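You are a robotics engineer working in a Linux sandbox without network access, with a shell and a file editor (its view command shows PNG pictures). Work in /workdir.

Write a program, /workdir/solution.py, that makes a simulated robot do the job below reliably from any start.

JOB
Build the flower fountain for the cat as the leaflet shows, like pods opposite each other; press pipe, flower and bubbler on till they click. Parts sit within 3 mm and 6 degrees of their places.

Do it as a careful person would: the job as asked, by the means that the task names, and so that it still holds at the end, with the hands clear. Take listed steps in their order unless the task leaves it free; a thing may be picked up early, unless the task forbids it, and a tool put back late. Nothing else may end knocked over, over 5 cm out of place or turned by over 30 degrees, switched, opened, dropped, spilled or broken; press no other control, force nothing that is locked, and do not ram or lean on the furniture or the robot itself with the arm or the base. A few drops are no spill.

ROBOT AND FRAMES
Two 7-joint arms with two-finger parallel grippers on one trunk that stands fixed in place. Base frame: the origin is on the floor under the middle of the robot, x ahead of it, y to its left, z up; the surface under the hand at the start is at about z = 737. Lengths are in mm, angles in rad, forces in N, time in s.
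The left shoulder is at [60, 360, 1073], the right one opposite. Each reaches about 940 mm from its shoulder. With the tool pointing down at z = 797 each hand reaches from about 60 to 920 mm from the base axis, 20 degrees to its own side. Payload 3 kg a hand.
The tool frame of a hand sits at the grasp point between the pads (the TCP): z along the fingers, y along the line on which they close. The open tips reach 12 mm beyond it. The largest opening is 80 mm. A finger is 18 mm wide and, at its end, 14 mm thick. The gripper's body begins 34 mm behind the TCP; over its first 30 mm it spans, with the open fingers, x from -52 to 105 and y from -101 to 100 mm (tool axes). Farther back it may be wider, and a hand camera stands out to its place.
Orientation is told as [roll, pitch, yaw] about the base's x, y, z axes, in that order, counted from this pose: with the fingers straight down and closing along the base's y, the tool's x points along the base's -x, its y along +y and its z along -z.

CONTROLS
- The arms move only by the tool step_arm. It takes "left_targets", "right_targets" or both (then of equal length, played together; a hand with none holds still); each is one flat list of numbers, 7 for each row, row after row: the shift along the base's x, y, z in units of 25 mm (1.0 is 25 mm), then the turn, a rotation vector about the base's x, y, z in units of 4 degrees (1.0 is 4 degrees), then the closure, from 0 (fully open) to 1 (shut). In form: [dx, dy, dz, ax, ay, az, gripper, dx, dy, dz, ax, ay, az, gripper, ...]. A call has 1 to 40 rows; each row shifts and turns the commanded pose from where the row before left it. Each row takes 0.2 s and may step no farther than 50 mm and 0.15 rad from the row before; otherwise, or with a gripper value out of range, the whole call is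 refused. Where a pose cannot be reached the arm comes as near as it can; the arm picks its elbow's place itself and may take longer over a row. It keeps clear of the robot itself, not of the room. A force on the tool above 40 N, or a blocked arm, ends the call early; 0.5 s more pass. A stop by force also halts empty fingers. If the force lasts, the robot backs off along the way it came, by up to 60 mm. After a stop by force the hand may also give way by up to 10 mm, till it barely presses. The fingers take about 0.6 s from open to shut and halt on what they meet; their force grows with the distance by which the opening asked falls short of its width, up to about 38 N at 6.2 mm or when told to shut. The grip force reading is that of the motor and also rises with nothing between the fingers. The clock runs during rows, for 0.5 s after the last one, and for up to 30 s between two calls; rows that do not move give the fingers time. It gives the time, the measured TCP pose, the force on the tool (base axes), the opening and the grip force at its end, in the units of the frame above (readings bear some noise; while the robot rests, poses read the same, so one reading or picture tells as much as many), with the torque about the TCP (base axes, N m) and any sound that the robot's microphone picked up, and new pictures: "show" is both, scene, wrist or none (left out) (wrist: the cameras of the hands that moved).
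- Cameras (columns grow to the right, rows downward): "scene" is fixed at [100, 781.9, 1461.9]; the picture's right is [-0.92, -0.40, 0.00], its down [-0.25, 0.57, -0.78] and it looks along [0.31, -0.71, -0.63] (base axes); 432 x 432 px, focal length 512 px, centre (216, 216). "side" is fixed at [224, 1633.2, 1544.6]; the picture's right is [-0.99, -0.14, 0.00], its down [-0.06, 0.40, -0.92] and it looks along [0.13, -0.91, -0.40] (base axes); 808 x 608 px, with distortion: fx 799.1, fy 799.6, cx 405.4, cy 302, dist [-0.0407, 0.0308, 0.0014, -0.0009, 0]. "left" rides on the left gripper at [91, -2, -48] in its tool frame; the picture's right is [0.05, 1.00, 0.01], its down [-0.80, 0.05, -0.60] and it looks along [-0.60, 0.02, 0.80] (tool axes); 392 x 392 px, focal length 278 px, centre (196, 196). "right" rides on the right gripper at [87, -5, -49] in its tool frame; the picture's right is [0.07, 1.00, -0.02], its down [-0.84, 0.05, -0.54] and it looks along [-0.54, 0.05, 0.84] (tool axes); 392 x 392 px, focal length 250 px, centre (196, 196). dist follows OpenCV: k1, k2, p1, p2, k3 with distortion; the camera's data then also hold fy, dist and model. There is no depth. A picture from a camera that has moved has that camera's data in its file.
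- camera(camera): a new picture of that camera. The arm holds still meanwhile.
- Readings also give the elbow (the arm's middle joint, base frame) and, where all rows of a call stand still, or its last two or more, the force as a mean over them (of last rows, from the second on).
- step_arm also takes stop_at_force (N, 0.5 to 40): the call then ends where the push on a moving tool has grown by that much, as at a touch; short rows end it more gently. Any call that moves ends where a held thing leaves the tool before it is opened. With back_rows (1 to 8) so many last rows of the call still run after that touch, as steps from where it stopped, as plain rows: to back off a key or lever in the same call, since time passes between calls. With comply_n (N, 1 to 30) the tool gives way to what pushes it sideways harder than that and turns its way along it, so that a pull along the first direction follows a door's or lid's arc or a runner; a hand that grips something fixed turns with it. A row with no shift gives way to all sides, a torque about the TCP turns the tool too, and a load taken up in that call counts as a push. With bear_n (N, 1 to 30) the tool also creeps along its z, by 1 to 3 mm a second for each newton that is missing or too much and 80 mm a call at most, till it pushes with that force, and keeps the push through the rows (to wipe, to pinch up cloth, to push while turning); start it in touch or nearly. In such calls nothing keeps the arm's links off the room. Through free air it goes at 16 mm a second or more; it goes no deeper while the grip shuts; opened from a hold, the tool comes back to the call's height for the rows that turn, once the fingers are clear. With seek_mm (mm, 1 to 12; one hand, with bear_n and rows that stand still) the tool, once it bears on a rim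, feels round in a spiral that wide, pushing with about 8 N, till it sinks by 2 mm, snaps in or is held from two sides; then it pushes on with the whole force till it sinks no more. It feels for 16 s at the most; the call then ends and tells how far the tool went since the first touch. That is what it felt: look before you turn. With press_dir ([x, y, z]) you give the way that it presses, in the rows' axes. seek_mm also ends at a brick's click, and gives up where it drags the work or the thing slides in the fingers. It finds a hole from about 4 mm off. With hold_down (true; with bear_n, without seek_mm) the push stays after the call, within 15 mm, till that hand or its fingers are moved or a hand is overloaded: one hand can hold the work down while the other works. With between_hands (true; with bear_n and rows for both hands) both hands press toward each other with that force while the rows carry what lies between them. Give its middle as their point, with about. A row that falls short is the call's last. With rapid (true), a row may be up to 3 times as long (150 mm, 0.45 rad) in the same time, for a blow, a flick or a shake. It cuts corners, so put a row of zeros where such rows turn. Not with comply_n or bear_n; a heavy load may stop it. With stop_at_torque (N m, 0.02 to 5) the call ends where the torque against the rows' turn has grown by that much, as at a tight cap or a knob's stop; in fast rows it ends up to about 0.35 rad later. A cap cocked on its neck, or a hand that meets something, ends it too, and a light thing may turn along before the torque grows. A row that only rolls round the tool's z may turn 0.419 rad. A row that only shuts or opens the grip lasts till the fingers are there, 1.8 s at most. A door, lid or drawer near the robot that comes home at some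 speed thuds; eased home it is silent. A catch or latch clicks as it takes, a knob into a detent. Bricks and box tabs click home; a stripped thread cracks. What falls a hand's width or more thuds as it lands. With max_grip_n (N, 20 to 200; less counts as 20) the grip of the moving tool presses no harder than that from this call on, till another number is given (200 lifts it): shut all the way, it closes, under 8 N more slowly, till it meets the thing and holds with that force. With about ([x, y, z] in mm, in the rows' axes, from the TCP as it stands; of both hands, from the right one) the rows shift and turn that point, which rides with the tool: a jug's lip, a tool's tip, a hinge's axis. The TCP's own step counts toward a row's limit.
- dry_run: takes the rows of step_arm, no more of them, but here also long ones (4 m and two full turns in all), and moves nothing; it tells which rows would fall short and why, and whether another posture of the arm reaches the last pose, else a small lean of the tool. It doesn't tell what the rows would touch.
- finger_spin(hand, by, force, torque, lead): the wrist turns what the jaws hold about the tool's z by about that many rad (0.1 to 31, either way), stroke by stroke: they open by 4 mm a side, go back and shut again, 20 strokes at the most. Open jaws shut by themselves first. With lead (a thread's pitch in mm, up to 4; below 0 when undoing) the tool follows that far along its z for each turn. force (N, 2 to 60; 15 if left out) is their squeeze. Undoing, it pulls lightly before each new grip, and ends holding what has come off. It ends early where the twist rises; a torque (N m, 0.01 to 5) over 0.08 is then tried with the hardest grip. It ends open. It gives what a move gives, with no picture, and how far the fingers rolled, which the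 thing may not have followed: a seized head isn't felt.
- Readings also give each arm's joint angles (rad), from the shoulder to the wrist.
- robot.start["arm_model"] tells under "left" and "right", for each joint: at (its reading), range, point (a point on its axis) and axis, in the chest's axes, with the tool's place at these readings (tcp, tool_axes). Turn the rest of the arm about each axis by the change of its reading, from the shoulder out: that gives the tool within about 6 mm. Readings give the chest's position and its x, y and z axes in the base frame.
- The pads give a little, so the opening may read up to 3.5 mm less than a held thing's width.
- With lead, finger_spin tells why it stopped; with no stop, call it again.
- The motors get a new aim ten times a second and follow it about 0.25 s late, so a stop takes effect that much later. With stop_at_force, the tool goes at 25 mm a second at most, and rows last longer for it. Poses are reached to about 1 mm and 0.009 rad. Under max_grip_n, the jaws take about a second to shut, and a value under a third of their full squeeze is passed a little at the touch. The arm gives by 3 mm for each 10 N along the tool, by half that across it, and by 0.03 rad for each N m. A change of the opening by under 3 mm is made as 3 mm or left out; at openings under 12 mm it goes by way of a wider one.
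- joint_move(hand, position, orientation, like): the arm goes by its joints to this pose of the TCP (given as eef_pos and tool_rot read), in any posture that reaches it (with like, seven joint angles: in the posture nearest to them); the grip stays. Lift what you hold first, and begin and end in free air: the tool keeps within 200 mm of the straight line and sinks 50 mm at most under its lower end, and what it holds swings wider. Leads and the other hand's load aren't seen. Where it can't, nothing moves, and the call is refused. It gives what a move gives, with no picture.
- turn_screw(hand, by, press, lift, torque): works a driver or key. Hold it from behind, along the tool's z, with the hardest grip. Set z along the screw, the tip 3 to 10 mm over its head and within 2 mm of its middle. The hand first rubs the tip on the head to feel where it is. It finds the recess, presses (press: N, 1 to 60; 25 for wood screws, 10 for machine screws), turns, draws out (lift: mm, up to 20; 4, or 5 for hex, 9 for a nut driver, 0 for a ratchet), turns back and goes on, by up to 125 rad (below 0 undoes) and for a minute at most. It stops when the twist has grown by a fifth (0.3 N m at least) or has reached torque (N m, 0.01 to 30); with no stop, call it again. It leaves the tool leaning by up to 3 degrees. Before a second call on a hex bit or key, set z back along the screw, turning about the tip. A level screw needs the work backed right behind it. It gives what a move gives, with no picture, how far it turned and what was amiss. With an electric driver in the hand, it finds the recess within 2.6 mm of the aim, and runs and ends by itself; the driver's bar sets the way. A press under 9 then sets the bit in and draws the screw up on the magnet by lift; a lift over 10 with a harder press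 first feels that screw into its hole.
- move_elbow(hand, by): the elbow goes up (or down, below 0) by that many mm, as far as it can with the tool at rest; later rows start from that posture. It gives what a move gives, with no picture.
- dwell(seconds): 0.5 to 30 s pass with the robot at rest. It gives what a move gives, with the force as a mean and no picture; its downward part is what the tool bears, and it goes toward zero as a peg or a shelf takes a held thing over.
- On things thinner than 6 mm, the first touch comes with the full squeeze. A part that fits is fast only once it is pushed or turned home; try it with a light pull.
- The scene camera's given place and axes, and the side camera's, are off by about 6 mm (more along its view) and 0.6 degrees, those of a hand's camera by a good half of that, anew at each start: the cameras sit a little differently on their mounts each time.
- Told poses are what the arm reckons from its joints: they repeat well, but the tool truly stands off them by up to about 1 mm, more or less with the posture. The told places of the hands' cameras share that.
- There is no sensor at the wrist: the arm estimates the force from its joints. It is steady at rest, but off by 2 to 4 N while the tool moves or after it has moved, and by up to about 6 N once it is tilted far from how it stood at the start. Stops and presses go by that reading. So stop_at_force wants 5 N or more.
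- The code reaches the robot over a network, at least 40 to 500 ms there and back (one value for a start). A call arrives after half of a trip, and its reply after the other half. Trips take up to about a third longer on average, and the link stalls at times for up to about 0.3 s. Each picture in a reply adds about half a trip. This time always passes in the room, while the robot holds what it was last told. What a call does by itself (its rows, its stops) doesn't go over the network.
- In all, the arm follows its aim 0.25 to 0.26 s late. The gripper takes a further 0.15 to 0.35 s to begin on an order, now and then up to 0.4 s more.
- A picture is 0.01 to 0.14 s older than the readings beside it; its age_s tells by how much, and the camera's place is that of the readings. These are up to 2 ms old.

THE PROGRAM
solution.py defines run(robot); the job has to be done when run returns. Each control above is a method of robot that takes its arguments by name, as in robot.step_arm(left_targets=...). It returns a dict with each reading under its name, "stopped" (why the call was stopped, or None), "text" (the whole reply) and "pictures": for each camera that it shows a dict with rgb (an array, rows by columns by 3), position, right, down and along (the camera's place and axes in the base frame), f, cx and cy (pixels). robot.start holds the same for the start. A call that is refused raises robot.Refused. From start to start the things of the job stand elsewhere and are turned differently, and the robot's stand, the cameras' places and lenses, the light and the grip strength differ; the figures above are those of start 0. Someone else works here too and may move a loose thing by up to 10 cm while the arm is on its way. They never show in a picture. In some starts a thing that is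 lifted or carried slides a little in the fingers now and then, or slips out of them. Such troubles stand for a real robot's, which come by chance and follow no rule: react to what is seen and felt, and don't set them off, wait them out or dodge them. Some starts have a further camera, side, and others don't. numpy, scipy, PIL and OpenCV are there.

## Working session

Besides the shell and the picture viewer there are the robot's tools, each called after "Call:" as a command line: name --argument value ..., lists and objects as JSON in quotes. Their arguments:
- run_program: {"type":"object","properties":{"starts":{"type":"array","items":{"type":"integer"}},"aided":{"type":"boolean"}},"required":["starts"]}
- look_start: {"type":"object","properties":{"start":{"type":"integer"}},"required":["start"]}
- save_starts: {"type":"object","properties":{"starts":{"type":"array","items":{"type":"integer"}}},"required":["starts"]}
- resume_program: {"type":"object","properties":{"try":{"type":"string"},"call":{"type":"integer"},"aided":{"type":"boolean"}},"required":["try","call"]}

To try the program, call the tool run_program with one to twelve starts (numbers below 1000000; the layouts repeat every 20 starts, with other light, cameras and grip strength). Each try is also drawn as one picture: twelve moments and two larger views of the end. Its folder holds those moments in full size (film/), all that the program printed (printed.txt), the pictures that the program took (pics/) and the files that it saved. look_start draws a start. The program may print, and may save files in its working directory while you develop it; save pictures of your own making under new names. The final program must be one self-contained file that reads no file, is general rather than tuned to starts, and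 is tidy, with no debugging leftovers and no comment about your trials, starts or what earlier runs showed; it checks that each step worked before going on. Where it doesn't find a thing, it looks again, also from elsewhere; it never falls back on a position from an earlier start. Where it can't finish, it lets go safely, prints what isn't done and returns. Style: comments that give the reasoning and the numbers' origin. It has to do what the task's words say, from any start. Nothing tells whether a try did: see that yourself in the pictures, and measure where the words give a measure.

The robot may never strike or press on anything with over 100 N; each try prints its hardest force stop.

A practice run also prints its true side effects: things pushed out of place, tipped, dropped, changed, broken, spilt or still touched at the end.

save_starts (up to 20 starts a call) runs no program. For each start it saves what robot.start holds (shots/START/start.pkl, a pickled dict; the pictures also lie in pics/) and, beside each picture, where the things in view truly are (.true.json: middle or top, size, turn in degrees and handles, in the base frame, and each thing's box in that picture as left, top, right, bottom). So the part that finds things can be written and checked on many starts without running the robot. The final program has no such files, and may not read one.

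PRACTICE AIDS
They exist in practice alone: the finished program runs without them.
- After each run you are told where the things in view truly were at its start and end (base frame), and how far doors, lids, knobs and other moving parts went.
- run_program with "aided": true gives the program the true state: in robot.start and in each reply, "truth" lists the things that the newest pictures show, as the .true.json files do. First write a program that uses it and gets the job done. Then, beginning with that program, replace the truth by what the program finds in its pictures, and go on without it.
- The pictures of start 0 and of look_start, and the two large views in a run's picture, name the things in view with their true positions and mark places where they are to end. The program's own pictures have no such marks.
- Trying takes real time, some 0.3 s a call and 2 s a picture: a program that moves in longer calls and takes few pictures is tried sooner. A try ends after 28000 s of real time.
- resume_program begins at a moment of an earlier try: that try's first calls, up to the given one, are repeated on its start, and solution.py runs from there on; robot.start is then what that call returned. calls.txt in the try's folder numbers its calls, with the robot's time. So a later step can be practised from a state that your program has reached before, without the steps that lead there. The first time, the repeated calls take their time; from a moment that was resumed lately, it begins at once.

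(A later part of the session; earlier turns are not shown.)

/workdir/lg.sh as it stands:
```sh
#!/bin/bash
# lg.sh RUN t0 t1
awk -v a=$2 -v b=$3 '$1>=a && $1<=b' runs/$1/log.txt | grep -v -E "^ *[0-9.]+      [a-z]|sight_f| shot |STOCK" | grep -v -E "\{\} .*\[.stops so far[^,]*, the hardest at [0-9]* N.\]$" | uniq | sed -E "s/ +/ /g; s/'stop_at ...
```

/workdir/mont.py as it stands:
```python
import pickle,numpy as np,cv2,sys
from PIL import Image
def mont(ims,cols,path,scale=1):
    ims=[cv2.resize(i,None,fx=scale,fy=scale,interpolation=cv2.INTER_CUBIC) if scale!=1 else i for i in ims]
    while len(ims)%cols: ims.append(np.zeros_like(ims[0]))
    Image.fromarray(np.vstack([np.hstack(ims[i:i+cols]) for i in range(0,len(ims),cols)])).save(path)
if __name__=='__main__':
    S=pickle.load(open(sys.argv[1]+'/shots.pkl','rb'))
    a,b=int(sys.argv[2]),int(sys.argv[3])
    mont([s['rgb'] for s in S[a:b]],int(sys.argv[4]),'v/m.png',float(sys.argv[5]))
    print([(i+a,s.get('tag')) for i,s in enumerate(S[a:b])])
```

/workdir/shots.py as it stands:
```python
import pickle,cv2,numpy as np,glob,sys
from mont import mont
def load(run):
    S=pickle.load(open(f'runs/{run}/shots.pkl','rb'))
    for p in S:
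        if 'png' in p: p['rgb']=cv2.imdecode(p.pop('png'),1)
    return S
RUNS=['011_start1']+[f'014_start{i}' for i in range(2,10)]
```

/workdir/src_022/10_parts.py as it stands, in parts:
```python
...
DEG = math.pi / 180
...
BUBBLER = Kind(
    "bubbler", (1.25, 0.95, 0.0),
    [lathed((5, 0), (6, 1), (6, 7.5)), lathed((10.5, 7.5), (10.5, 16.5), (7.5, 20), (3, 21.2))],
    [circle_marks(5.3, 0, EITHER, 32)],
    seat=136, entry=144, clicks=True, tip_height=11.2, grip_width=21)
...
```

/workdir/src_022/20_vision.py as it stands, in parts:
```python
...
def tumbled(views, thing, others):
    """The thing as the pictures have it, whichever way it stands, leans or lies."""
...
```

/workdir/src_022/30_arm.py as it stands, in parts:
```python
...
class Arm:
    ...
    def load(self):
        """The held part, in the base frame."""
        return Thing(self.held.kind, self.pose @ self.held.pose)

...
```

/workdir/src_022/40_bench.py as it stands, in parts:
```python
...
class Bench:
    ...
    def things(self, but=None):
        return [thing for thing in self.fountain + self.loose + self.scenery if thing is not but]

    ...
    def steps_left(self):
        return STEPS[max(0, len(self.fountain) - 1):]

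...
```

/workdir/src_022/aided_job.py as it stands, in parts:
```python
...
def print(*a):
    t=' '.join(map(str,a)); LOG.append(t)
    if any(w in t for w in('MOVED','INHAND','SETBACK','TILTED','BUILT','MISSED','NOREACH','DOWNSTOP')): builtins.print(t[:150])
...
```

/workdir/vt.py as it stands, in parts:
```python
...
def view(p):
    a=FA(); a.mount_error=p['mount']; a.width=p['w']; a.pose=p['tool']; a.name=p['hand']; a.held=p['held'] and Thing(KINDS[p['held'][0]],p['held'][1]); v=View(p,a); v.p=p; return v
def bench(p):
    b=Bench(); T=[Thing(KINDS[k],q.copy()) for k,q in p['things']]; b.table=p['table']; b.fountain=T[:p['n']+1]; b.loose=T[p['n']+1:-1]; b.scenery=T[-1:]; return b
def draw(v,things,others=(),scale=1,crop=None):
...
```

```bash
cd /workdir && (./lg.sh 023_start162 389 550; echo; ./lg.sh 023_start161 285 900; echo; ./lg.sh 023_start149 1569 2400 | grep -v "sighted\|pick_up"; echo; ./lg.sh 023_start160 1500 2500 | grep -v "sighted\|pick_up\|bear_n"; echo; ./lg.sh 023_start165 984 1700| grep -v "sighted\|pick_up") | cut -c1-150
```

```text
 456.6 SUP examine 0.70 pipe err [-0.6 -0.1 -0.5] dyaw 0.0 tilt 97/96
 456.6 PRINT Looking again: no hand can get at the pipe.
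 547.0 SUP examine 0.67 pipe err [-0.5 -0.1 -0.2] dyaw -0.0 tilt 96/96
 547.0 PRINT Looking again: no hand can get at the pipe.

 285.4 DROP pipe [ 572.4 -258.8 49.7] fountain [531. 22.8]
 285.4 PRINT Looking again: DROP pipe z50.
 344.6 SUP examine 0.57 pipe err [415.6 653.3 8.7] dyaw 0.0 tilt 81/115
 344.6 PRINT Looking again: no hand can get at the pipe.
 432.5 SUP examine 0.59 pipe err [0.3 0.5 0. ] dyaw -0.0 tilt 115/115
 432.5 PLAN pipe right cost 19.4 RELAY [ 578.4 -286.9 791.9] [83.5 48. ]
 468.3 SUP sighted 0.59 pipe err [0.2 0.5 0.7] dyaw 0.0 tilt 115/115
 470.1 SUP pick_up 0.61 pipe err [0.2 0.4 0.7] dyaw 0.0 tilt 115/115
 477.5 right {feel} [586.5, -218.5, 772.9]  w 22.5 
 478.8 right {'max_grip_n': 200} [586.5, -218.5, 773.0]  w 14.2 
 496.9 right {feel} [385.5, -147.9, 803.8]  w 14.2 ['touch']
 509.8 SUP examine 0.46 pipe err [ 8.8 -5.9 6.1] dyaw -0.0 tilt 103/90
 509.8 PRINT Looking again: the pipe has rolled off.
 598.2 SUP examine 0.59 pipe err [631.7 594.8 25.3] dyaw 0.0 tilt 89/90
 598.2 PRINT Looking again: no hand can get at the pipe.
 693.6 SUP examine 0.76 pipe err [ 0.1 -0. 0.3] dyaw -0.0 tilt 90/90
 693.6 PLAN pipe left cost 5.9 RELAY [ 406.5 -180. 744.2] [-32.8 -20. ]
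 738.4 SUP sighted 0.87 pipe err [-0.2 -0.2 -0. ] dyaw 0.0 tilt 90/90
 743.6 SUP pick_up 0.83 pipe err [-0.5 -0.2 0.4] dyaw 0.0 tilt 90/90
 749.1 left {feel} [351.5, -145.3, 752.5]  w 22.0 
 750.3 left {'max_grip_n': 200} [351.5, -145.3, 752.5]  w 14.5 
 767.5 left {feel} [385.8, -7.0, 800.6]  w 14.8 ['touch']
 788.9 SUP examine 0.83 pipe err [ 0.2 -0.3 0.2] dyaw 0.0 tilt 0/0
 788.9 PLAN pipe left cost 0.0 [390.2 0.7 736.2] [-45. -0.]
 830.2 SUP sighted 0.83 basin err [-0.1 -0.3 -0. ] dyaw 0.0 tilt 0/0
 833.3 SUP sighted 0.77 pipe err [-0.1 -0.2 1.1] dyaw 0.0 tilt 0/0
 836.1 SUP pick_up 0.83 pipe err [-0.2 -0.6 0.2] dyaw 0.0 tilt 0/0
 843.1 left {feel} [389.4, 0.0, 812.6]  w 30.2 
 844.4 left {'max_grip_n': 200} [389.4, 0.0, 812.7]  w 15.8 
 845.6 SEAT [530.9 21.7 772. ] home z 848.4
 849.1 SUP insert 0.88 basin err [-0.3 -0.2 0.4] dyaw -0.1 tilt 0/0
 851.6 left {feel} [530.7, 21.3, 867.3]  w 15.8 
 855.4 left {feel} [530.3, 22.0, 849.9]  w 15.8 ['touch']
 856.8 left {'bear_n': 20} [531.2, 21.0, 849.4]  w 15.8 
 858.1 left {'bear_n': 22} [531.4, 20.9, 848.7]  w 15.8 ['heard: snap']
 859.5 left {'bear_n': 2} [530.8, 21.9, 848.6]  w 15.8 
 862.1 PLAN filter carrier right cost 5.1 [ 620.3 -187.4 737.3] [86.6 43. ]
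 872.7 SUP sighted 0.80 basin err [ 0.5 -0.1 -0.3] dyaw 0.0 tilt 0/0
 876.3 SUP sighted 0.91 filter carrier err [ 0.4 -0.1 -0.2] dyaw -0.4 tilt 0/0
 878.9 right {} [621.2, -186.7, 815.6]  w 44.0 ['the right forearm leant on something, up to 15 N', 'stops so far: 1', 'stopped in row 6 (right hand):
 878.9 PRINT Looking again: the right arm fell short: stopped in row 6 (right hand): the arm was blocked (forearm on something outside); 
 882.7 left {} [419.8, 559.7, 1059.7]  w 80.0 ['the right forearm leant on something, up to 9 N', 'stops so far: 1']
 888.1 right {} [419.1, -560.4, 1059.7]  w 80.0 ['the right forearm leant on something, up to 7 N', 'stops so far: 1']
 889.7 left {} [420.0, 559.8, 1059.5]  w 80.0 ['stops so far: 1']
 893.3 left {} [380.2, 150.2, 1060.2]  w 80.0 ['stops so far: 1']
 896.1 left {} [630.5, 159.9, 1060.8]  w 80.0 ['stops so far: 1']
 899.5 left {} [639.0, 520.5, 1059.3]  w 80.0 ['stops so far: 1']

1629.6 SUP examine 0.79 bubbler err [-0.4 -0.1 1.5] dyaw -0.0 tilt 135/127
1629.6 PLAN bubbler left cost 35.6 RELAY [ 593.4 -142.3 752. ] [-154.1 35. ]
1640.3 DRY left hand would fall short: row 7, 8 (row 7: the arm would meet the other arm; short by 63.0 mm and 0.105 rad; another posture of the arm r
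1640.3 DRY left hand would fall short: row 6, 7, 8 (row 6: the arm would meet the other arm; short by 41.0 mm and 0.087 rad; another posture of the ar
1640.3 DRY left hand would fall short: row 7, 8, 9 (row 7: the arm would meet the other arm; short by 49.0 mm and 0.105 rad; another posture of the ar
1640.3 DRY left hand would fall short: row 7, 8, 9 (row 7: the arm would meet the other arm; short by 111.0 mm and 0.0 rad; another posture of the arm
1640.3 DRY left hand would fall short: row 6, 7, 8 (row 6: the arm would meet the other arm; short by 69.0 mm and 0.0 rad; another posture of the arm 
1640.3 DRY left hand would fall short: row 7, 8 (row 7: the arm would meet the other arm; short by 63.0 mm and 0.105 rad; another posture of the arm r
1640.3 DRY left hand would fall short: row 6, 7, 8 (row 6: the arm would meet the other arm; short by 49.0 mm and 0.105 rad; another posture of the ar
1640.3 DRY left hand would fall short: row 7, 8, 9 (row 7: the arm would meet the other arm; short by 51.0 mm and 0.105 rad; another posture of the ar
1640.3 DRY left hand would fall short: row 7, 8, 9 (row 7: the arm would meet the other arm; short by 115.0 mm and 0.0 rad; another posture of the arm
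1640.3 DRY left hand would fall short: row 6, 7, 8 (row 6: the arm would meet the other arm; short by 78.0 mm and 0.0 rad; another posture of the arm 
1640.3 DRY left hand would fall short: row 7, 8 (row 7: the arm would meet the other arm; short by 32.0 mm and 0.052 rad; another posture of the arm r
1640.3 DRY left hand would fall short: row 7, 8 (row 7: the arm would meet the other arm; short by 114.0 mm and 0.0 rad; another posture of the arm re
1640.3 DRY left hand would fall short: row 7, 8, 9 (row 7: the arm would meet the other arm; short by 11.0 mm and 0.017 rad; another posture of the ar
1640.3 DRY left hand would fall short: row 7, 8, 9 (row 7: the arm would meet the other arm; short by 7.0 mm and 0.0 rad; another posture of the arm r
1640.3 DRY left hand would fall short: row 7, 8 (row 7: the arm would meet the other arm; short by 122.0 mm and 0.0 rad; another posture of the arm re
1659.6 PRINT Looking again: the bubbler is not where it was.
1732.7 SUP examine 0.76 bubbler err [-0.5 -0.2 1.5] dyaw -0.0 tilt 135/127
1732.7 PLAN bubbler left cost 35.6 RELAY [ 593.3 -142.4 752. ] [-153.8 35. ]
1743.8 DRY left hand would fall short: row 7, 8 (row 7: the arm would meet the other arm; short by 62.0 mm and 0.105 rad; another posture of the arm r
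1743.8 DRY left hand would fall short: row 6, 7, 8, 9 (row 6: the arm would meet the other arm; short by 43.0 mm and 0.105 rad; another posture of the
1743.8 DRY left hand would fall short: row 7, 8, 9, 10 (row 7: the arm would meet the other arm; short by 50.0 mm and 0.105 rad; another posture of th
1743.8 DRY left hand would fall short: row 7, 8, 9, 10 (row 7: the arm would meet the other arm; short by 118.0 mm and 0.0 rad; another posture of the
1743.8 DRY left hand would fall short: row 6, 7, 8, 9 (row 6: the arm would meet the other arm; short by 78.0 mm and 0.0 rad; another posture of the a
1743.8 DRY left hand would fall short: row 7, 8 (row 7: the arm would meet the other arm; short by 60.0 mm and 0.105 rad; another posture of the arm r
1743.8 DRY left hand would fall short: row 6, 7, 8, 9 (row 6: the arm would meet the other arm; short by 53.0 mm and 0.122 rad; another posture of the
1743.8 DRY left hand would fall short: row 7, 8, 9, 10 (row 7: the arm would meet the other arm; short by 47.0 mm and 0.087 rad; another posture of th
1743.8 DRY left hand would fall short: row 6, 7, 8, 9, 10 (row 6: the arm would meet the other arm; short by 8.0 mm and 0.017 rad; another posture of 
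1743.8 DRY left hand would fall short: row 6, 7, 8, 9 (row 6: the arm would meet the other arm; short by 83.0 mm and 0.0 rad; another posture of the a
1743.8 DRY left hand would fall short: row 7 (row 7: the arm would meet the other arm; short by 21.0 mm and 0.035 rad; another posture of the arm reac
1743.8 DRY left hand would fall short: row 7, 8 (row 7: joint 1 at its end (1 is at the shoulder); short by 101.0 mm and 0.0 rad; another posture of t
1743.8 DRY left hand would fall short: row 7, 8, 9 (row 7: the arm would meet the other arm; short by 11.0 mm and 0.017 rad; another posture of the ar
1743.8 DRY left hand would fall short: row 8, 9 (row 8: joint 1 at its end (1 is at the shoulder); short by 102.0 mm and 0.0 rad; another posture of t
1743.8 DRY left hand would fall short: row 7, 8 (row 7: joint 1 at its end (1 is at the shoulder); short by 102.0 mm and 0.0 rad; another posture of t
1762.2 PRINT Looking again: the bubbler is not where it was.
1830.2 SUP examine 0.79 bubbler err [-0.4 -0.1 2. ] dyaw 0.0 tilt 135/127
1830.2 PLAN bubbler left cost 38.3 RELAY [ 593.4 -142.3 752.5] [-154. 48.]
1841.1 DRY left hand would fall short: row 7, 8, 9 (row 7: the arm would meet the other arm; short by 63.0 mm and 0.105 rad; another posture of the ar
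1841.1 DRY left hand would fall short: row 6, 7, 8, 9 (row 6: the arm would meet the other arm; short by 41.0 mm and 0.087 rad; another posture of the
1841.1 DRY left hand would fall short: row 7, 8, 9, 10 (row 7: the arm would meet the other arm; short by 63.0 mm and 0.122 rad; another posture of th
1841.1 DRY left hand would fall short: row 7, 8, 9, 10 (row 7: the arm would meet the other arm; short by 113.0 mm and 0.0 rad; another posture of the
1841.1 DRY left hand would fall short: row 6, 7, 8, 9 (row 6: the arm would meet the other arm; short by 73.0 mm and 0.0 rad; another posture of the a
1841.1 DRY left hand would fall short: row 7, 8 (row 7: the arm would meet the other arm; short by 70.0 mm and 0.14 rad; another posture of the arm re
1841.1 DRY left hand would fall short: row 6, 7, 8, 9 (row 6: the arm would meet the other arm; short by 82.0 mm and 0.209 rad; another posture of the
1841.1 DRY left hand would fall short: row 7, 8, 9, 10 (row 7: the arm would meet the other arm; short by 77.0 mm and 0.157 rad; another posture of th
1841.1 DRY left hand would fall short: row 6, 7, 8, 9, 10 (row 6: the arm would meet the other arm; short by 14.0 mm and 0.035 rad; another posture of
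1841.1 DRY left hand would fall short: row 6, 7, 8, 9 (row 6: the arm would meet the other arm; short by 87.0 mm and 0.0 rad; another posture of the a
1841.1 DRY left hand would fall short: row 7, 8 (row 7: the arm would meet the other arm; short by 32.0 mm and 0.052 rad; another posture of the arm r
1841.1 DRY left hand would fall short: row 7, 8 (row 7: joint 1 at its end (1 is at the shoulder); short by 102.0 mm and 0.0 rad; another posture of t
1841.1 DRY left hand would fall short: row 7, 8, 9 (row 7: the arm would meet the other arm; short by 11.0 mm and 0.017 rad; another posture of the ar
1841.1 DRY left hand would fall short: row 8, 9 (row 8: joint 1 at its end (1 is at the shoulder); short by 103.0 mm and 0.0 rad; another posture of t
1841.1 DRY left hand would fall short: row 7, 8 (row 7: joint 1 at its end (1 is at the shoulder); short by 102.0 mm and 0.0 rad; another posture of t
1867.2 left {feel} [588.7, -141.4, 748.1]  w 30.7 
1868.9 left {'max_grip_n': 200} [587.8, -143.6, 751.6]  w 10.7 
1872.7 DRY left hand would fall short: row 3, 4, 5 (row 3: the arm would meet the other arm; short by 2.0 mm and 0.559 rad; another posture of the arm
1872.7 DRY left hand would fall short: row 4, 6 (row 4: the arm would meet the other arm; short by 1.0 mm and 0.192 rad; another posture of the arm re
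1899.8 left {feel} [485.8, -19.7, 751.5]  w 10.7 ['touch']
1925.6 SUP examine 0.79 bubbler err [0. 0.4 1.5] dyaw -0.0 tilt 180/180
1925.6 PLAN bubbler right cost 20.0 RELAY [473. -39.6 754.1] [120. -20.]
1945.2 right {feel} [473.9, -40.8, 749.9]  w 28.1 
1946.8 right {'max_grip_n': 200} [473.6, -40.6, 748.9]  w 20.0 
1966.8 right {feel} [482.7, -29.8, 749.6]  w 20.0 ['touch']
1983.3 SUP examine 0.79 bubbler at [472. -29.5 754. ] yaw 180 tilt 180
1983.3 PLAN bubbler right cost 20.0 RELAY [472. -29.5 754. ] [135. -20.]
1999.3 right {feel} [473.2, -29.9, 748.8]  w 28.1 
2000.9 right {'max_grip_n': 200} [473.2, -29.9, 749.0]  w 19.6 
2022.8 right {feel} [483.2, -30.2, 749.0]  w 19.6 ['touch']
2039.5 SUP examine 0.76 bubbler err [-0.2 1. 1.2] dyaw -0.0 tilt 180/180
2039.5 PLAN bubbler left cost 20.0 RELAY [470.8 -30. 753.8] [-120. -20.]
2068.9 left {feel} [471.7, -30.3, 749.4]  w 27.8 
2070.6 left {'max_grip_n': 200} [471.4, -30.4, 749.3]  w 19.6 
2091.2 left {feel} [484.6, -30.4, 748.4]  w 19.6 ['touch']
2117.1 SUP examine 0.77 bubbler err [0.2 0.6 1.2] dyaw 0.0 tilt 180/180
2117.1 PLAN bubbler right cost 20.0 RELAY [470.2 -29.4 753.8] [-165. -20.]
2142.3 right {feel} [470.2, -29.3, 749.7]  w 28.5 
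2144.1 right {'max_grip_n': 200} [470.1, -29.3, 749.8]  w 19.6 
2167.3 right {feel} [484.4, -31.7, 749.8]  w 19.6 ['touch']
2183.1 SUP examine 0.78 bubbler err [-0.5 0.1 1.2] dyaw -0.0 tilt 180/180
2183.1 PLAN bubbler left cost 20.0 RELAY [473.5 -25.9 753.8] [-135. -20.]
2193.6 DRY left hand would fall short: row 6, 7 (row 6: the arm would meet the other arm; short by 5.0 mm and 0.0 rad; another posture of the arm reac
2193.6 DRY left hand would fall short: row 7, 8, 9 (row 7: the arm would meet the other arm; short by 9.0 mm and 0.017 rad; another posture of the arm
2193.6 DRY left hand would fall short: row 7, 8, 9 (row 7: the arm would meet the other arm; short by 34.0 mm and 0.052 rad; another posture of the ar
2193.6 DRY left hand would fall short: row 7, 8 (row 7: the arm would meet the other arm; short by 84.0 mm and 0.0 rad; another posture of the arm rea
2193.6 DRY left hand would fall short: row 6, 7 (row 6: the arm would meet the other arm; short by 85.0 mm and 0.0 rad; another posture of the arm rea
2193.6 DRY left hand would fall short: row 6, 7 (row 6: the arm would meet the other arm; short by 53.0 mm and 0.087 rad; another posture of the arm r
2193.6 DRY left hand would fall short: row 7, 8, 9 (row 7: the arm would meet the other arm; short by 51.0 mm and 0.087 rad; another posture of the ar
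2193.6 DRY left hand would fall short: row 7, 8, 9 (row 7: the arm would meet the other arm; short by 76.0 mm and 0.122 rad; another posture of the ar
2193.6 DRY left hand would fall short: row 6, 7, 8 (row 6: the arm would meet the other arm; short by 47.0 mm and 0.087 rad; another posture of the ar
2193.6 DRY left hand would fall short: row 6, 7 (row 6: the arm would meet the other arm; short by 141.0 mm and 0.0 rad; another posture of the arm re
2217.8 left {feel} [475.2, -25.9, 749.8]  w 27.8 
2219.4 left {'max_grip_n': 200} [475.0, -25.8, 749.8]  w 19.6 
2237.0 left {feel} [478.1, -34.4, 748.9]  w 19.6 ['touch']
2262.8 SUP examine 0.81 bubbler err [0. 1.2 1.8] dyaw -0.0 tilt 133/129
2262.8 PLAN bubbler left cost 11.9 RELAY [485.3 -38.5 752. ] [-95.3 -20. ]
2273.0 DRY left hand would fall short: row 6, 7 (row 6: the arm would meet the other arm; short by 40.0 mm and 0.035 rad; another posture of the arm r
2273.0 DRY left hand would fall short: row 7, 8 (row 7: joint 1 at its end (1 is at the shoulder); short by 54.0 mm and 0.0 rad; another posture of th
2273.0 DRY left hand would fall short: row 7, 9 (row 7: the arm would meet the other arm; short by 22.0 mm and 0.017 rad; another posture of the arm r
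2273.0 DRY left hand would fall short: row 7, 8 (row 7: joint 1 at its end (1 is at the shoulder); short by 55.0 mm and 0.0 rad; another posture of th
2273.0 DRY left hand would fall short: row 7, 8 (row 7: the arm would meet the other arm; short by 90.0 mm and 0.0 rad; another posture of the arm rea
2273.0 DRY left hand would fall short: row 6, 7 (row 6: the arm would meet the other arm; short by 63.0 mm and 0.052 rad; another posture of the arm r
2273.0 DRY left hand would fall short: row 6, 7, 8 (row 6: the arm would meet the other arm; short by 49.0 mm and 0.052 rad; another posture of the ar
2273.0 DRY left hand would fall short: row 7, 8, 9 (row 7: the arm would meet the other arm; short by 61.0 mm and 0.052 rad; another posture of the ar
2273.0 DRY left hand would fall short: row 6, 7, 8 (row 6: the arm would meet the other arm; short by 25.0 mm and 0.035 rad; another posture of the ar
2273.0 DRY left hand would fall short: row 6, 7, 8 (row 6: the arm would meet the other arm; short by 105.0 mm and 0.0 rad; another posture of the arm
2273.0 DRY left hand would fall short: row 6, 7 (row 6: joint 1 at its end (1 is at the shoulder); short by 17.0 mm and 0.017 rad; another posture of 
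2273.0 DRY left hand would fall short: row 7, 8, 9 (row 7: the arm would meet the other arm; short by 10.0 mm and 0.017 rad; another posture of the ar
2273.0 DRY left hand would fall short: row 7, 8, 9 (row 7: the arm would meet the other arm; short by 45.0 mm and 0.052 rad; another posture of the ar
2273.0 DRY left hand would fall short: row 7, 8 (row 7: the arm would meet the other arm; short by 99.0 mm and 0.0 rad; another posture of the arm rea
2273.0 DRY left hand would fall short: row 6, 7 (row 6: the arm would meet the other arm; short by 99.0 mm and 0.0 rad; another posture of the arm rea
2294.0 left {feel} [486.9, -30.7, 746.9]  w 28.1 
2295.6 left {'max_grip_n': 200} [486.9, -30.6, 746.9]  w 19.6 
2316.2 left {feel} [481.1, -30.4, 746.6]  w 19.6 ['touch']
2341.3 SUP examine 0.87 bubbler err [0.2 0.8 1.3] dyaw -0.0 tilt 88/90
2350.0 PRINT Not built in: bubbler
2350.0 cpu 349.29152527400004

1561.2 SUP examine 0.73 bubbler err [ 0.7 -0.4 -2.3] dyaw -0.0 tilt 0/57
1561.2 PLAN bubbler left cost 0.3 [399.7 465.6 746.1] [30. -0.]
1585.1 left {feel} [400.4, 465.4, 770.4]  w 34.8 
1586.8 left {'max_grip_n': 200} [400.3, 465.1, 771.1]  w 19.7 
1588.3 SEAT [536.5 -99.7 884.3] home z 908.4
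1596.9 SUP insert 0.96 drinking dish err [ 0.5 -0.3 -0.7] dyaw -0.1 tilt 0/0
1600.4 left {feel} [537.2, -99.3, 922.9]  w 19.7 
1606.9 left {feel} [536.6, -99.9, 915.3]  w 19.7 ['touch']
1644.4 PRINT Looking again: the bubbler does not click.
1664.5 left {feel} [450.5, 90.1, 770.8]  w 19.4 ['touch']
1681.8 SUP examine 0.92 bubbler err [ 0. -0.3 -0.9] dyaw 0.0 tilt 57/57
1750.6 SUP examine 0.78 bubbler err [-0.1 -0.9 -2.6] dyaw -0.0 tilt 0/57
1750.6 PLAN bubbler right cost 0.0 [436.9 89.1 745.8] [45. -0.]
1765.8 DRY right hand would fall short: row 3, 4 (row 3: the arm would meet the other arm; short by 50.0 mm and 0.087 rad; another posture of the arm 
1765.8 DRY right hand would fall short: row 4, 5, 6 (row 4: the arm would meet the other arm; short by 69.0 mm and 0.14 rad; another posture of the ar
1765.8 DRY right hand would fall short: row 4, 5, 6 (row 4: the arm would meet the other arm; short by 58.0 mm and 0.105 rad; another posture of the a
1765.8 DRY right hand would fall short: row 3, 4, 5 (row 3: the arm would meet the other arm; short by 22.0 mm and 0.052 rad; another posture of the a
1765.8 DRY right hand would fall short: row 5, 6, 7 (row 5: the arm would meet the other arm; short by 61.0 mm and 0.0 rad; another posture of the arm
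1773.2 DRY right hand would fall short: row 2, 3 (row 2: the arm would meet the other arm; short by 58.0 mm and 0.593 rad; another posture of the arm 
1773.2 DRY right hand would fall short: row 5, 6, 7 (row 5: the arm would meet the other arm; short by 27.0 mm and 0.524 rad; another posture of the a
1773.2 DRY right hand would fall short: row 5, 6, 7 (row 5: the arm would meet the other arm; short by 33.0 mm and 0.593 rad; another posture of the a
1773.2 DRY right hand would fall short: row 6, 7 (row 6: the arm would meet the other arm; short by 35.0 mm and 0.0 rad; another posture of the arm re
1773.2 DRY right hand would fall short: row 7, 8 (row 7: the arm would meet the other arm; short by 35.0 mm and 0.0 rad; another posture of the arm re
1773.2 PRINT Looking again: the right arm finds no way.
1842.2 SUP examine 0.74 bubbler err [-0.1 -1. -2.4] dyaw -0.0 tilt 0/57
1842.2 PLAN bubbler right cost 0.0 [436.9 89. 746. ] [60. -0.]
1871.5 right {feel} [436.3, 88.4, 770.3]  w 34.8 
1873.2 right {'max_grip_n': 200} [436.4, 88.4, 770.5]  w 20.2 
1874.7 SEAT [537.6 -98.2 884.3] home z 907.0
1879.9 SUP insert 0.96 drinking dish err [ 0.7 0.3 -0.1] dyaw 0.2 tilt 0/0
1883.2 right {feel} [537.7, -97.6, 921.7]  w 20.2 
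1889.7 right {feel} [537.9, -97.4, 914.0]  w 19.4 ['touch']
1894.6 right {feel} [537.3, -97.7, 911.9]  w 19.4 ['touch']
1915.3 PRINT Looking again: the bubbler does not click.
1935.3 right {feel} [450.0, 89.6, 763.1]  w 19.7 ['touch']
1961.2 SUP examine 0.89 bubbler err [-0. -0.4 -0.9] dyaw -0.0 tilt 89/90
2028.8 SUP examine 0.89 bubbler err [ 0.1 -0.3 -0.8] dyaw -0.0 tilt 86/90
2028.8 PLAN bubbler right cost 7.6 RELAY [460.7 92.6 757.5] [ -0.6 -20. ]
2058.9 right {feel} [447.7, 92.5, 766.7]  w 27.6 
2060.6 right {'max_grip_n': 200} [447.7, 92.3, 766.9]  w 19.7 
2080.6 right {feel} [446.3, 96.6, 765.3]  w 19.7 ['touch']
2083.8 DRY right hand would fall short: row 1, 2 (row 1: the arm would meet the other arm; short by 17.0 mm and 0.0 rad; another posture of the arm re
2083.8 DRY right hand would fall short: row 1, 2, 3 (row 1: the arm would meet the other arm; short by 17.0 mm and 0.0 rad; another posture of the arm
2083.8 DRY right hand would fall short: row 1, 2, 3, 4, 5, 6, 7, 8, 9 (row 1: the arm would meet the other arm; short by 17.0 mm and 0.0 rad; another 
2083.8 PRINT Looking again: the right arm finds no way.
2151.1 SUP examine 0.87 bubbler err [ 0.1 -0.1 -0.7] dyaw 0.0 tilt 87/90
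2151.1 PLAN bubbler left cost 12.5 RELAY [449.9 86.6 757.8] [-66.4 20. ]
2174.1 left {feel} [455.6, 75.3, 765.1]  w 28.3 
2175.8 left {'max_grip_n': 200} [455.4, 75.2, 765.2]  w 19.7 
2194.3 left {feel} [452.9, 90.9, 765.5]  w 19.7 ['touch']
2210.4 SUP examine 0.92 bubbler err [-0.3 0.2 -0.7] dyaw -0.0 tilt 88/90
2210.4 PLAN bubbler left cost 7.9 RELAY [451.9 90.4 757.8] [ 29.6 -20. ]
2229.5 left {feel} [441.5, 84.8, 766.9]  w 28.1 
2231.2 left {'max_grip_n': 200} [441.3, 84.7, 766.9]  w 19.7 
2249.5 left {feel} [456.7, 93.8, 764.0]  w 19.7 ['touch']
2266.2 SUP examine 0.93 bubbler err [ 0.1 -0.6 -0.8] dyaw -0.0 tilt 88/90
2266.2 PLAN bubbler left cost 8.7 RELAY [449. 88. 757.9] [ 32.2 -20. ]
2285.0 left {feel} [437.9, 81.7, 766.2]  w 28.3 
2286.7 left {'max_grip_n': 200} [437.7, 81.8, 766.2]  w 19.7 
2305.2 left {feel} [456.5, 92.9, 764.4]  w 19.7 ['touch']
2321.8 SUP examine 0.92 bubbler err [ 0.4 -0.2 -0.7] dyaw 0.0 tilt 88/90
2321.8 PLAN bubbler right cost 10.1 RELAY [449.1 87.8 757.9] [34.5 -0. ]
2350.8 right {feel} [439.6, 81.7, 762.7]  w 27.6 
2352.6 right {'max_grip_n': 200} [439.5, 81.8, 762.8]  w 19.4 
2374.8 right {feel} [449.6, 90.0, 762.7]  w 19.4 ['touch']
2400.6 SUP examine 0.90 bubbler err [-0.3 -0.3 -0.9] dyaw 0.0 tilt 88/90
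2400.6 PLAN bubbler right cost 7.9 RELAY [461.3 89.6 757.8] [ -0.4 -20. ]
2430.6 right {feel} [448.3, 90.6, 766.8]  w 27.6 
2432.2 right {'max_grip_n': 200} [448.5, 90.5, 766.7]  w 19.7 
2452.2 right {feel} [446.4, 96.1, 765.5]  w 19.7 ['touch']
2478.1 SUP examine 0.89 bubbler err [ 0.2 -0.1 -0.9] dyaw -0.0 tilt 87/90
2487.0 PRINT Not built in: bubbler
2487.0 cpu 306.701639129

1038.5 SUP examine 0.83 leaf collar at [703.3 109.9 764.4] yaw -153 tilt 180
1038.5 PLAN leaf collar right cost 20.3 RELAY [703.3 109.9 764.4] [-17.7 -20. ]
1089.0 right {feel} [701.6, 109.5, 761.5]  w 60.7 
1091.0 right {'max_grip_n': 200} [701.7, 109.6, 761.9]  w 48.8 
1113.8 right {feel} [533.9, 123.9, 777.9]  w 48.5 ['touch']
1136.2 SUP examine 0.29 leaf collar err [-12.8 -3.3 3.7] dyaw 35.0 tilt 180/180
1136.2 PRINT Looking again: the leaf collar has rolled off.
1216.7 SUP examine 0.83 leaf collar err [-0.1 -0.2 0.5] dyaw -0.2 tilt 180/180
1216.7 PLAN leaf collar right cost 19.9 RELAY [566.2 122.5 764. ] [ 16.8 -20. ]
1269.8 right {feel} [564.7, 122.4, 761.6]  w 58.8 
1271.6 right {'max_grip_n': 200} [564.7, 122.4, 761.7]  w 51.4 
1291.1 right {feel} [534.6, 124.0, 771.5]  w 51.4 ['touch']
1313.7 SUP examine 0.55 leaf collar err [-0.4 -0.9 0. ] dyaw 5.1 tilt 1/180
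1313.7 PLAN leaf collar right cost 0.6 [558.5 109.2 746.5] [65.1 1.3]
1368.1 right {feel} [558.3, 109.3, 772.8]  w 39.2 
1369.5 right {'max_grip_n': 200} [558.6, 109.3, 773.0]  w 23.7 
1370.8 SEAT [748.6 -73. 848.5] home z 870.8
1375.8 SUP insert 0.96 drinking dish err [-0.1 -0.4 -0.5] dyaw 0.4 tilt 0/0
1378.5 right {feel} [748.3, -73.1, 907.7]  w 23.7 
1382.0 right {feel} [748.7, -72.3, 875.4]  w 23.7 ['touch']
1396.5 SUP confirm 0.61 leaf collar err [-0.5 -0.4 5.3] dyaw -0.1 tilt 0/180
1396.5 PRINT Looking again: the leaf collar does not sit right.
1453.3 SUP examine 0.86 leaf collar err [-0.3 -0.4 0.2] dyaw -0.3 tilt 180/180
1453.3 PLAN leaf collar left cost 19.9 RELAY [748.7 -72.3 865.7] [-15.3 -20. ]
1510.3 left {feel} [747.8, -71.6, 865.3]  w 61.8 
1512.3 left {'max_grip_n': 200} [748.0, -71.3, 865.6]  w 48.5 
1532.2 left {feel} [546.9, 124.3, 774.0]  w 48.5 ['touch']
1546.5 SUP examine 0.80 leaf collar err [-0.5 0.3 0.8] dyaw -0.5 tilt 179/180
1546.5 PLAN leaf collar left cost 20.2 RELAY [529.2 104.1 764.3] [-110.5 -20. ]
1585.9 left {feel} [529.0, 104.8, 764.3]  w 61.0 
1587.9 left {'max_grip_n': 200} [529.0, 104.9, 764.3]  w 48.1 
1608.4 left {feel} [547.0, 123.9, 772.9]  w 48.1 ['touch']
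1622.7 SUP examine 0.32 leaf collar err [11.9 -4.7 2.8] dyaw 34.8 tilt 159/180
1622.7 PRINT Looking again: the leaf collar has rolled off.
```

```bash
cd /workdir && sed -i 's/sight_f| shot |STOCK"/sight_f| shot |STOCK|DRY"/' lg.sh && ls runs/023_start161 runs/023_start161/film | head -40; grep -n "87[0-9]\.[0-9]" runs/023_start161/calls.txt | cut -c1-200 | head; grep "878.9" runs/023_start161/log.txt | cut -c1-500
```

```text
runs/023_start161:
calls.txt
film
film.png
log.txt
pics
printed.txt
shots.pkl
solution.py

runs/023_start161/film:
00_0s.png
01_40s.png
02_94s.png
03_144s.png
04_212s.png
05_302s.png
06_570s.png
07_862s.png
08_1068s.png
09_1249s.png
10_1539s.png
11_1772s.png
443:443 872.7 s step_arm
444:444 872.8 s camera
445:445 873.5 s dry_run
446:446 876.3 s step_arm
447:447 876.4 s camera
448:448 877.0 s dry_run
449:449 878.9 s step_arm
450:450 879.0 s dry_run
 509.8   shot 72 examine right [ 384.3 -142.5  878.9] [-53.5   0. ]
 878.9    right {} [621.2, -186.7, 815.6] F [-0.2, 0.1, -0.5] w 44.0 ['the right forearm leant on something, up to 15 N', 'stops so far: 1', 'stopped in row 6 (right hand): the arm was blocked (forearm on something outside); the commanded pose is now the measure']
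 878.9 PRINT Looking again: the right arm fell short: stopped in row 6 (right hand): the arm was blocked (forearm on something outside); the commanded pose is now the measured one.
```

```bash
cd /workdir && cat > solution.py <<'E'
import numpy as np
def run(robot):
    def show(r,t=''):
        print(t,'%.1f'%r['time_s'],[(h,r[h+'_eef_pos'],r[h+'_tool_rot'],r[h+'_joint angles'],r[h+'_elbow']) for h in('right',)],r.get('stopped'),[l[:150] for l in r['text'].split('\n') if l and not l.startswith(('left','right','chest','time_s'))])
    r=robot.start; show(r); print(r['left_eef_pos'],r['left_joint angles'],r['left_elbow'])
    robot.camera(camera='scene')
    r=robot.step_arm(right_targets=[0,0,1,0,0,0,0.45]*3); show(r,'up')
    for i in range(3):
        r=robot.move_elbow(hand='right',by=300); show(r,'elbow')
    r=robot.move_elbow(hand='left',by=300); print(r['left_eef_pos'],r['left_joint angles'],r['left_elbow'],r['text'][-200:])
    robot.camera(camera='scene')
E
```

```text
(no output)
```

Call:
resume_program --try "023_start161" --call 449

```text
start 161: the program ran to its end; ended at 885 s after 7 calls; force stops 0; side effects: none; picture: runs/024_start161/film.png
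truly, at the start (base frame, mm): fountain pump middle [373.0, 26.0, 757.0], turned 25.0 degrees; pump foam block middle [352.0, -177.0, 750.0], turned -52.0 degrees; pump foam block middle [412.0, 360.0, 750.0], turned 27.0 degrees; filter carrier middle [620.0, -188.0, 753.0], turned -3.0 degrees; charcoal pod middle [368.0, 435.0, 747.0], turned 179.0 degrees; resin pod middle [454.0, -109.0, 747.0], turned -123.0 degrees; charcoal pod middle [392.0, 196.0, 747.0], turned -57.0 degrees; resin pod middle [366.0, -290.0, 747.0], turned -78.0 degrees; drinking dish middle [530.0, 235.0, 751.0], turned -166.0 degrees; leaf collar middle [565.0, 393.0, 745.0], turned 80.0 degrees; riser pipe middle [558.0, -327.0, 792.0], turned -88.0 degrees; flower spout middle [424.0, -236.0, 747.0], turned -145.0 degrees; spout bubbler middle [334.0, 160.0, 747.0], turned 20.0 degrees; fountain basin middle [531.0, 22.0, 762.0], turned -128.0 degrees; fountain leaflet middle [823.0, -62.0, 869.0], turned -89.0 degrees
truly, at the end (base frame, mm): fountain pump middle [531.0, 23.0, 763.0], turned 52.0 degrees; pump foam block middle [508.0, -7.0, 756.0], turned -129.0 degrees; pump foam block middle [554.0, 51.0, 756.0], turned 52.0 degrees; filter carrier middle [620.0, -188.0, 753.0], turned -3.0 degrees; charcoal pod middle [368.0, 435.0, 747.0], turned 179.0 degrees; resin pod middle [454.0, -109.0, 747.0], turned -123.0 degrees; charcoal pod middle [392.0, 196.0, 747.0], turned -57.0 degrees; resin pod middle [366.0, -290.0, 747.0], turned -78.0 degrees; drinking dish middle [530.0, 235.0, 751.0], turned -166.0 degrees; leaf collar middle [565.0, 393.0, 745.0], turned 80.0 degrees; riser pipe middle [531.0, 23.0, 820.0], turned 176.0 degrees; flower spout middle [424.0,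 -236.0, 747.0], turned -145.0 degrees; spout bubbler middle [334.0, 160.0, 747.0], turned 20.0 degrees; fountain leaflet middle [823.0, -62.0, 869.0], turned -89.0 degrees; fountain basin middle [531.0, 22.0, 762.0], turned -128.0 degrees
 878.9 [('right', [621.0, -186.8, 815.6], [0.002, 0.75, 1.51], [-1.655, -1.466, 1.861, 1.721, 0.719, 1.253, -1.466], [165.0, -50.9, 1082.0])] stopped in row 6 (right hand): the arm was blocked (forearm on something outside); the commanded pose is now the measured one ['the right forearm leant on something, up to 15 N', 'stops so far: 1', 'stopped in row 6 (right hand): the arm was blocked (forearm on something outside); the commanded pose is now the measured one']
[430.7, 613.5, 1006.3] [-0.627, -0.208, 0.024, 2.482, 0.012, 0.869, -1.604] [73.9, 367.8, 1399.0]
up 880.1 [('right', [621.0, -186.6, 890.3], [0.004, 0.749, 1.511], [-1.62, -1.375, 1.766, 1.754, 0.639, 1.319, -1.513], [156.1, -51.0, 1118.9])] None ['the right forearm leant on something, up to 8 N', 'stops so far: 1']
elbow 882.1 [('right', [620.9, -186.6, 890.6], [0.003, 0.751, 1.511], [-2.185, -0.649, 2.592, 1.778, -0.344, 1.204, -0.88], [238.0, -182.9, 1281.9])] None ['stops so far: 1']
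elbow 883.2 [('right', [621.1, -186.7, 890.3], [0.005, 0.751, 1.511], [-2.337, -0.609, 2.77, 1.768, -0.452, 1.239, -0.812], [251.0, -204.9, 1288.0])] None ['stops so far: 1']
elbow 884.1 [('right', [620.9, -186.5, 890.1], [0.005, 0.751, 1.511], [-2.337, -0.609, 2.768, 1.768, -0.45, 1.239, -0.813], [251.0, -204.9, 1288.0])] None ['stops so far: 1']
[430.8, 613.5, 1006.2] [-0.627, -0.208, 0.024, 2.482, 0.012, 0.869, -1.604] [74.1, 367.9, 1399.1] 7, -0.609, 2.768, 1.768, -0.45, 1.239, -0.813]
right_elbow: [251.0, -204.9, 1288.0]
chest position: [-0.1, -0.1, 1072.9]
chest axes: [[1.0, 0.0, 0.0], [0.0, 1.0, 0.0], [0.0, 0.0, 1.0]]
stops so far: 1
```

```bash
cd /workdir && cat > a.py <<'E'
from vt import *
I=[]
for r,t in (('023_start160',1561),('023_start160',1750),('023_start144',455),('023_start161',509),('023_start165',1313),('023_start162',456),('023_start161',344),('023_start161',598)):
    S=[p for p in load(r) if p['tag']=='examine' and p['t']<t+1.5][-3:]
    V=[view(p) for p in S]; b=bench(S[0]); part=[x for x in b.loose if x.kind is b.steps_left[0]][0]
    o=b.things(part); s=tumbled(V,part,o); print(r,t,part.middle,part.tilt/DEG,s.middle,s.tilt/DEG,b.table)
    I+=[draw(v,[s],o,3 if s.kind is BUBBLER else 1.5,220) for v in V]
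mont(I,6,'v/m.png')
E
python a.py
```

```text
023_start160 1561 [398.1 466.7 751.5] 0.0 [399.7 465.6 756.7] 0.0 748.2647292680521
023_start160 1750 [436.5  89.6 755.7] 0.0 [436.9  89.1 756.4] 0.0 748.2647292680521
023_start144 455 [480.  -30.  784.2] 24.171966305580803 [472.9  -3.1 746.4] 85.3015676394319 737.2483370543549
023_start161 509 [ 390.  -150.   779.2] 36.52373941247437 [ 374.8 -159.9  750.1] 103.06924124549276 735.9860214011136
023_start165 1313 [540.  120.  768.2] 106.00000000000001 [558.6 109.3 755. ] 1.2937937293350816 746.4774649849762
023_start162 456 [ 574.5 -450.   751.7] 89.99999999999999 [ 575.4 -453.1  752.5] 96.56108907001857 741.4526082572977
023_start161 344 [987.3 405.4 750. ] 89.99999999999999 [998.6 409.3 780.7] 80.63664464792508 735.9860214011136
023_start161 598 [986.8 451.2 749.5] 89.99999999999999 [997.7 440.8 769.3] 88.8867094712717 735.9860214011136
```

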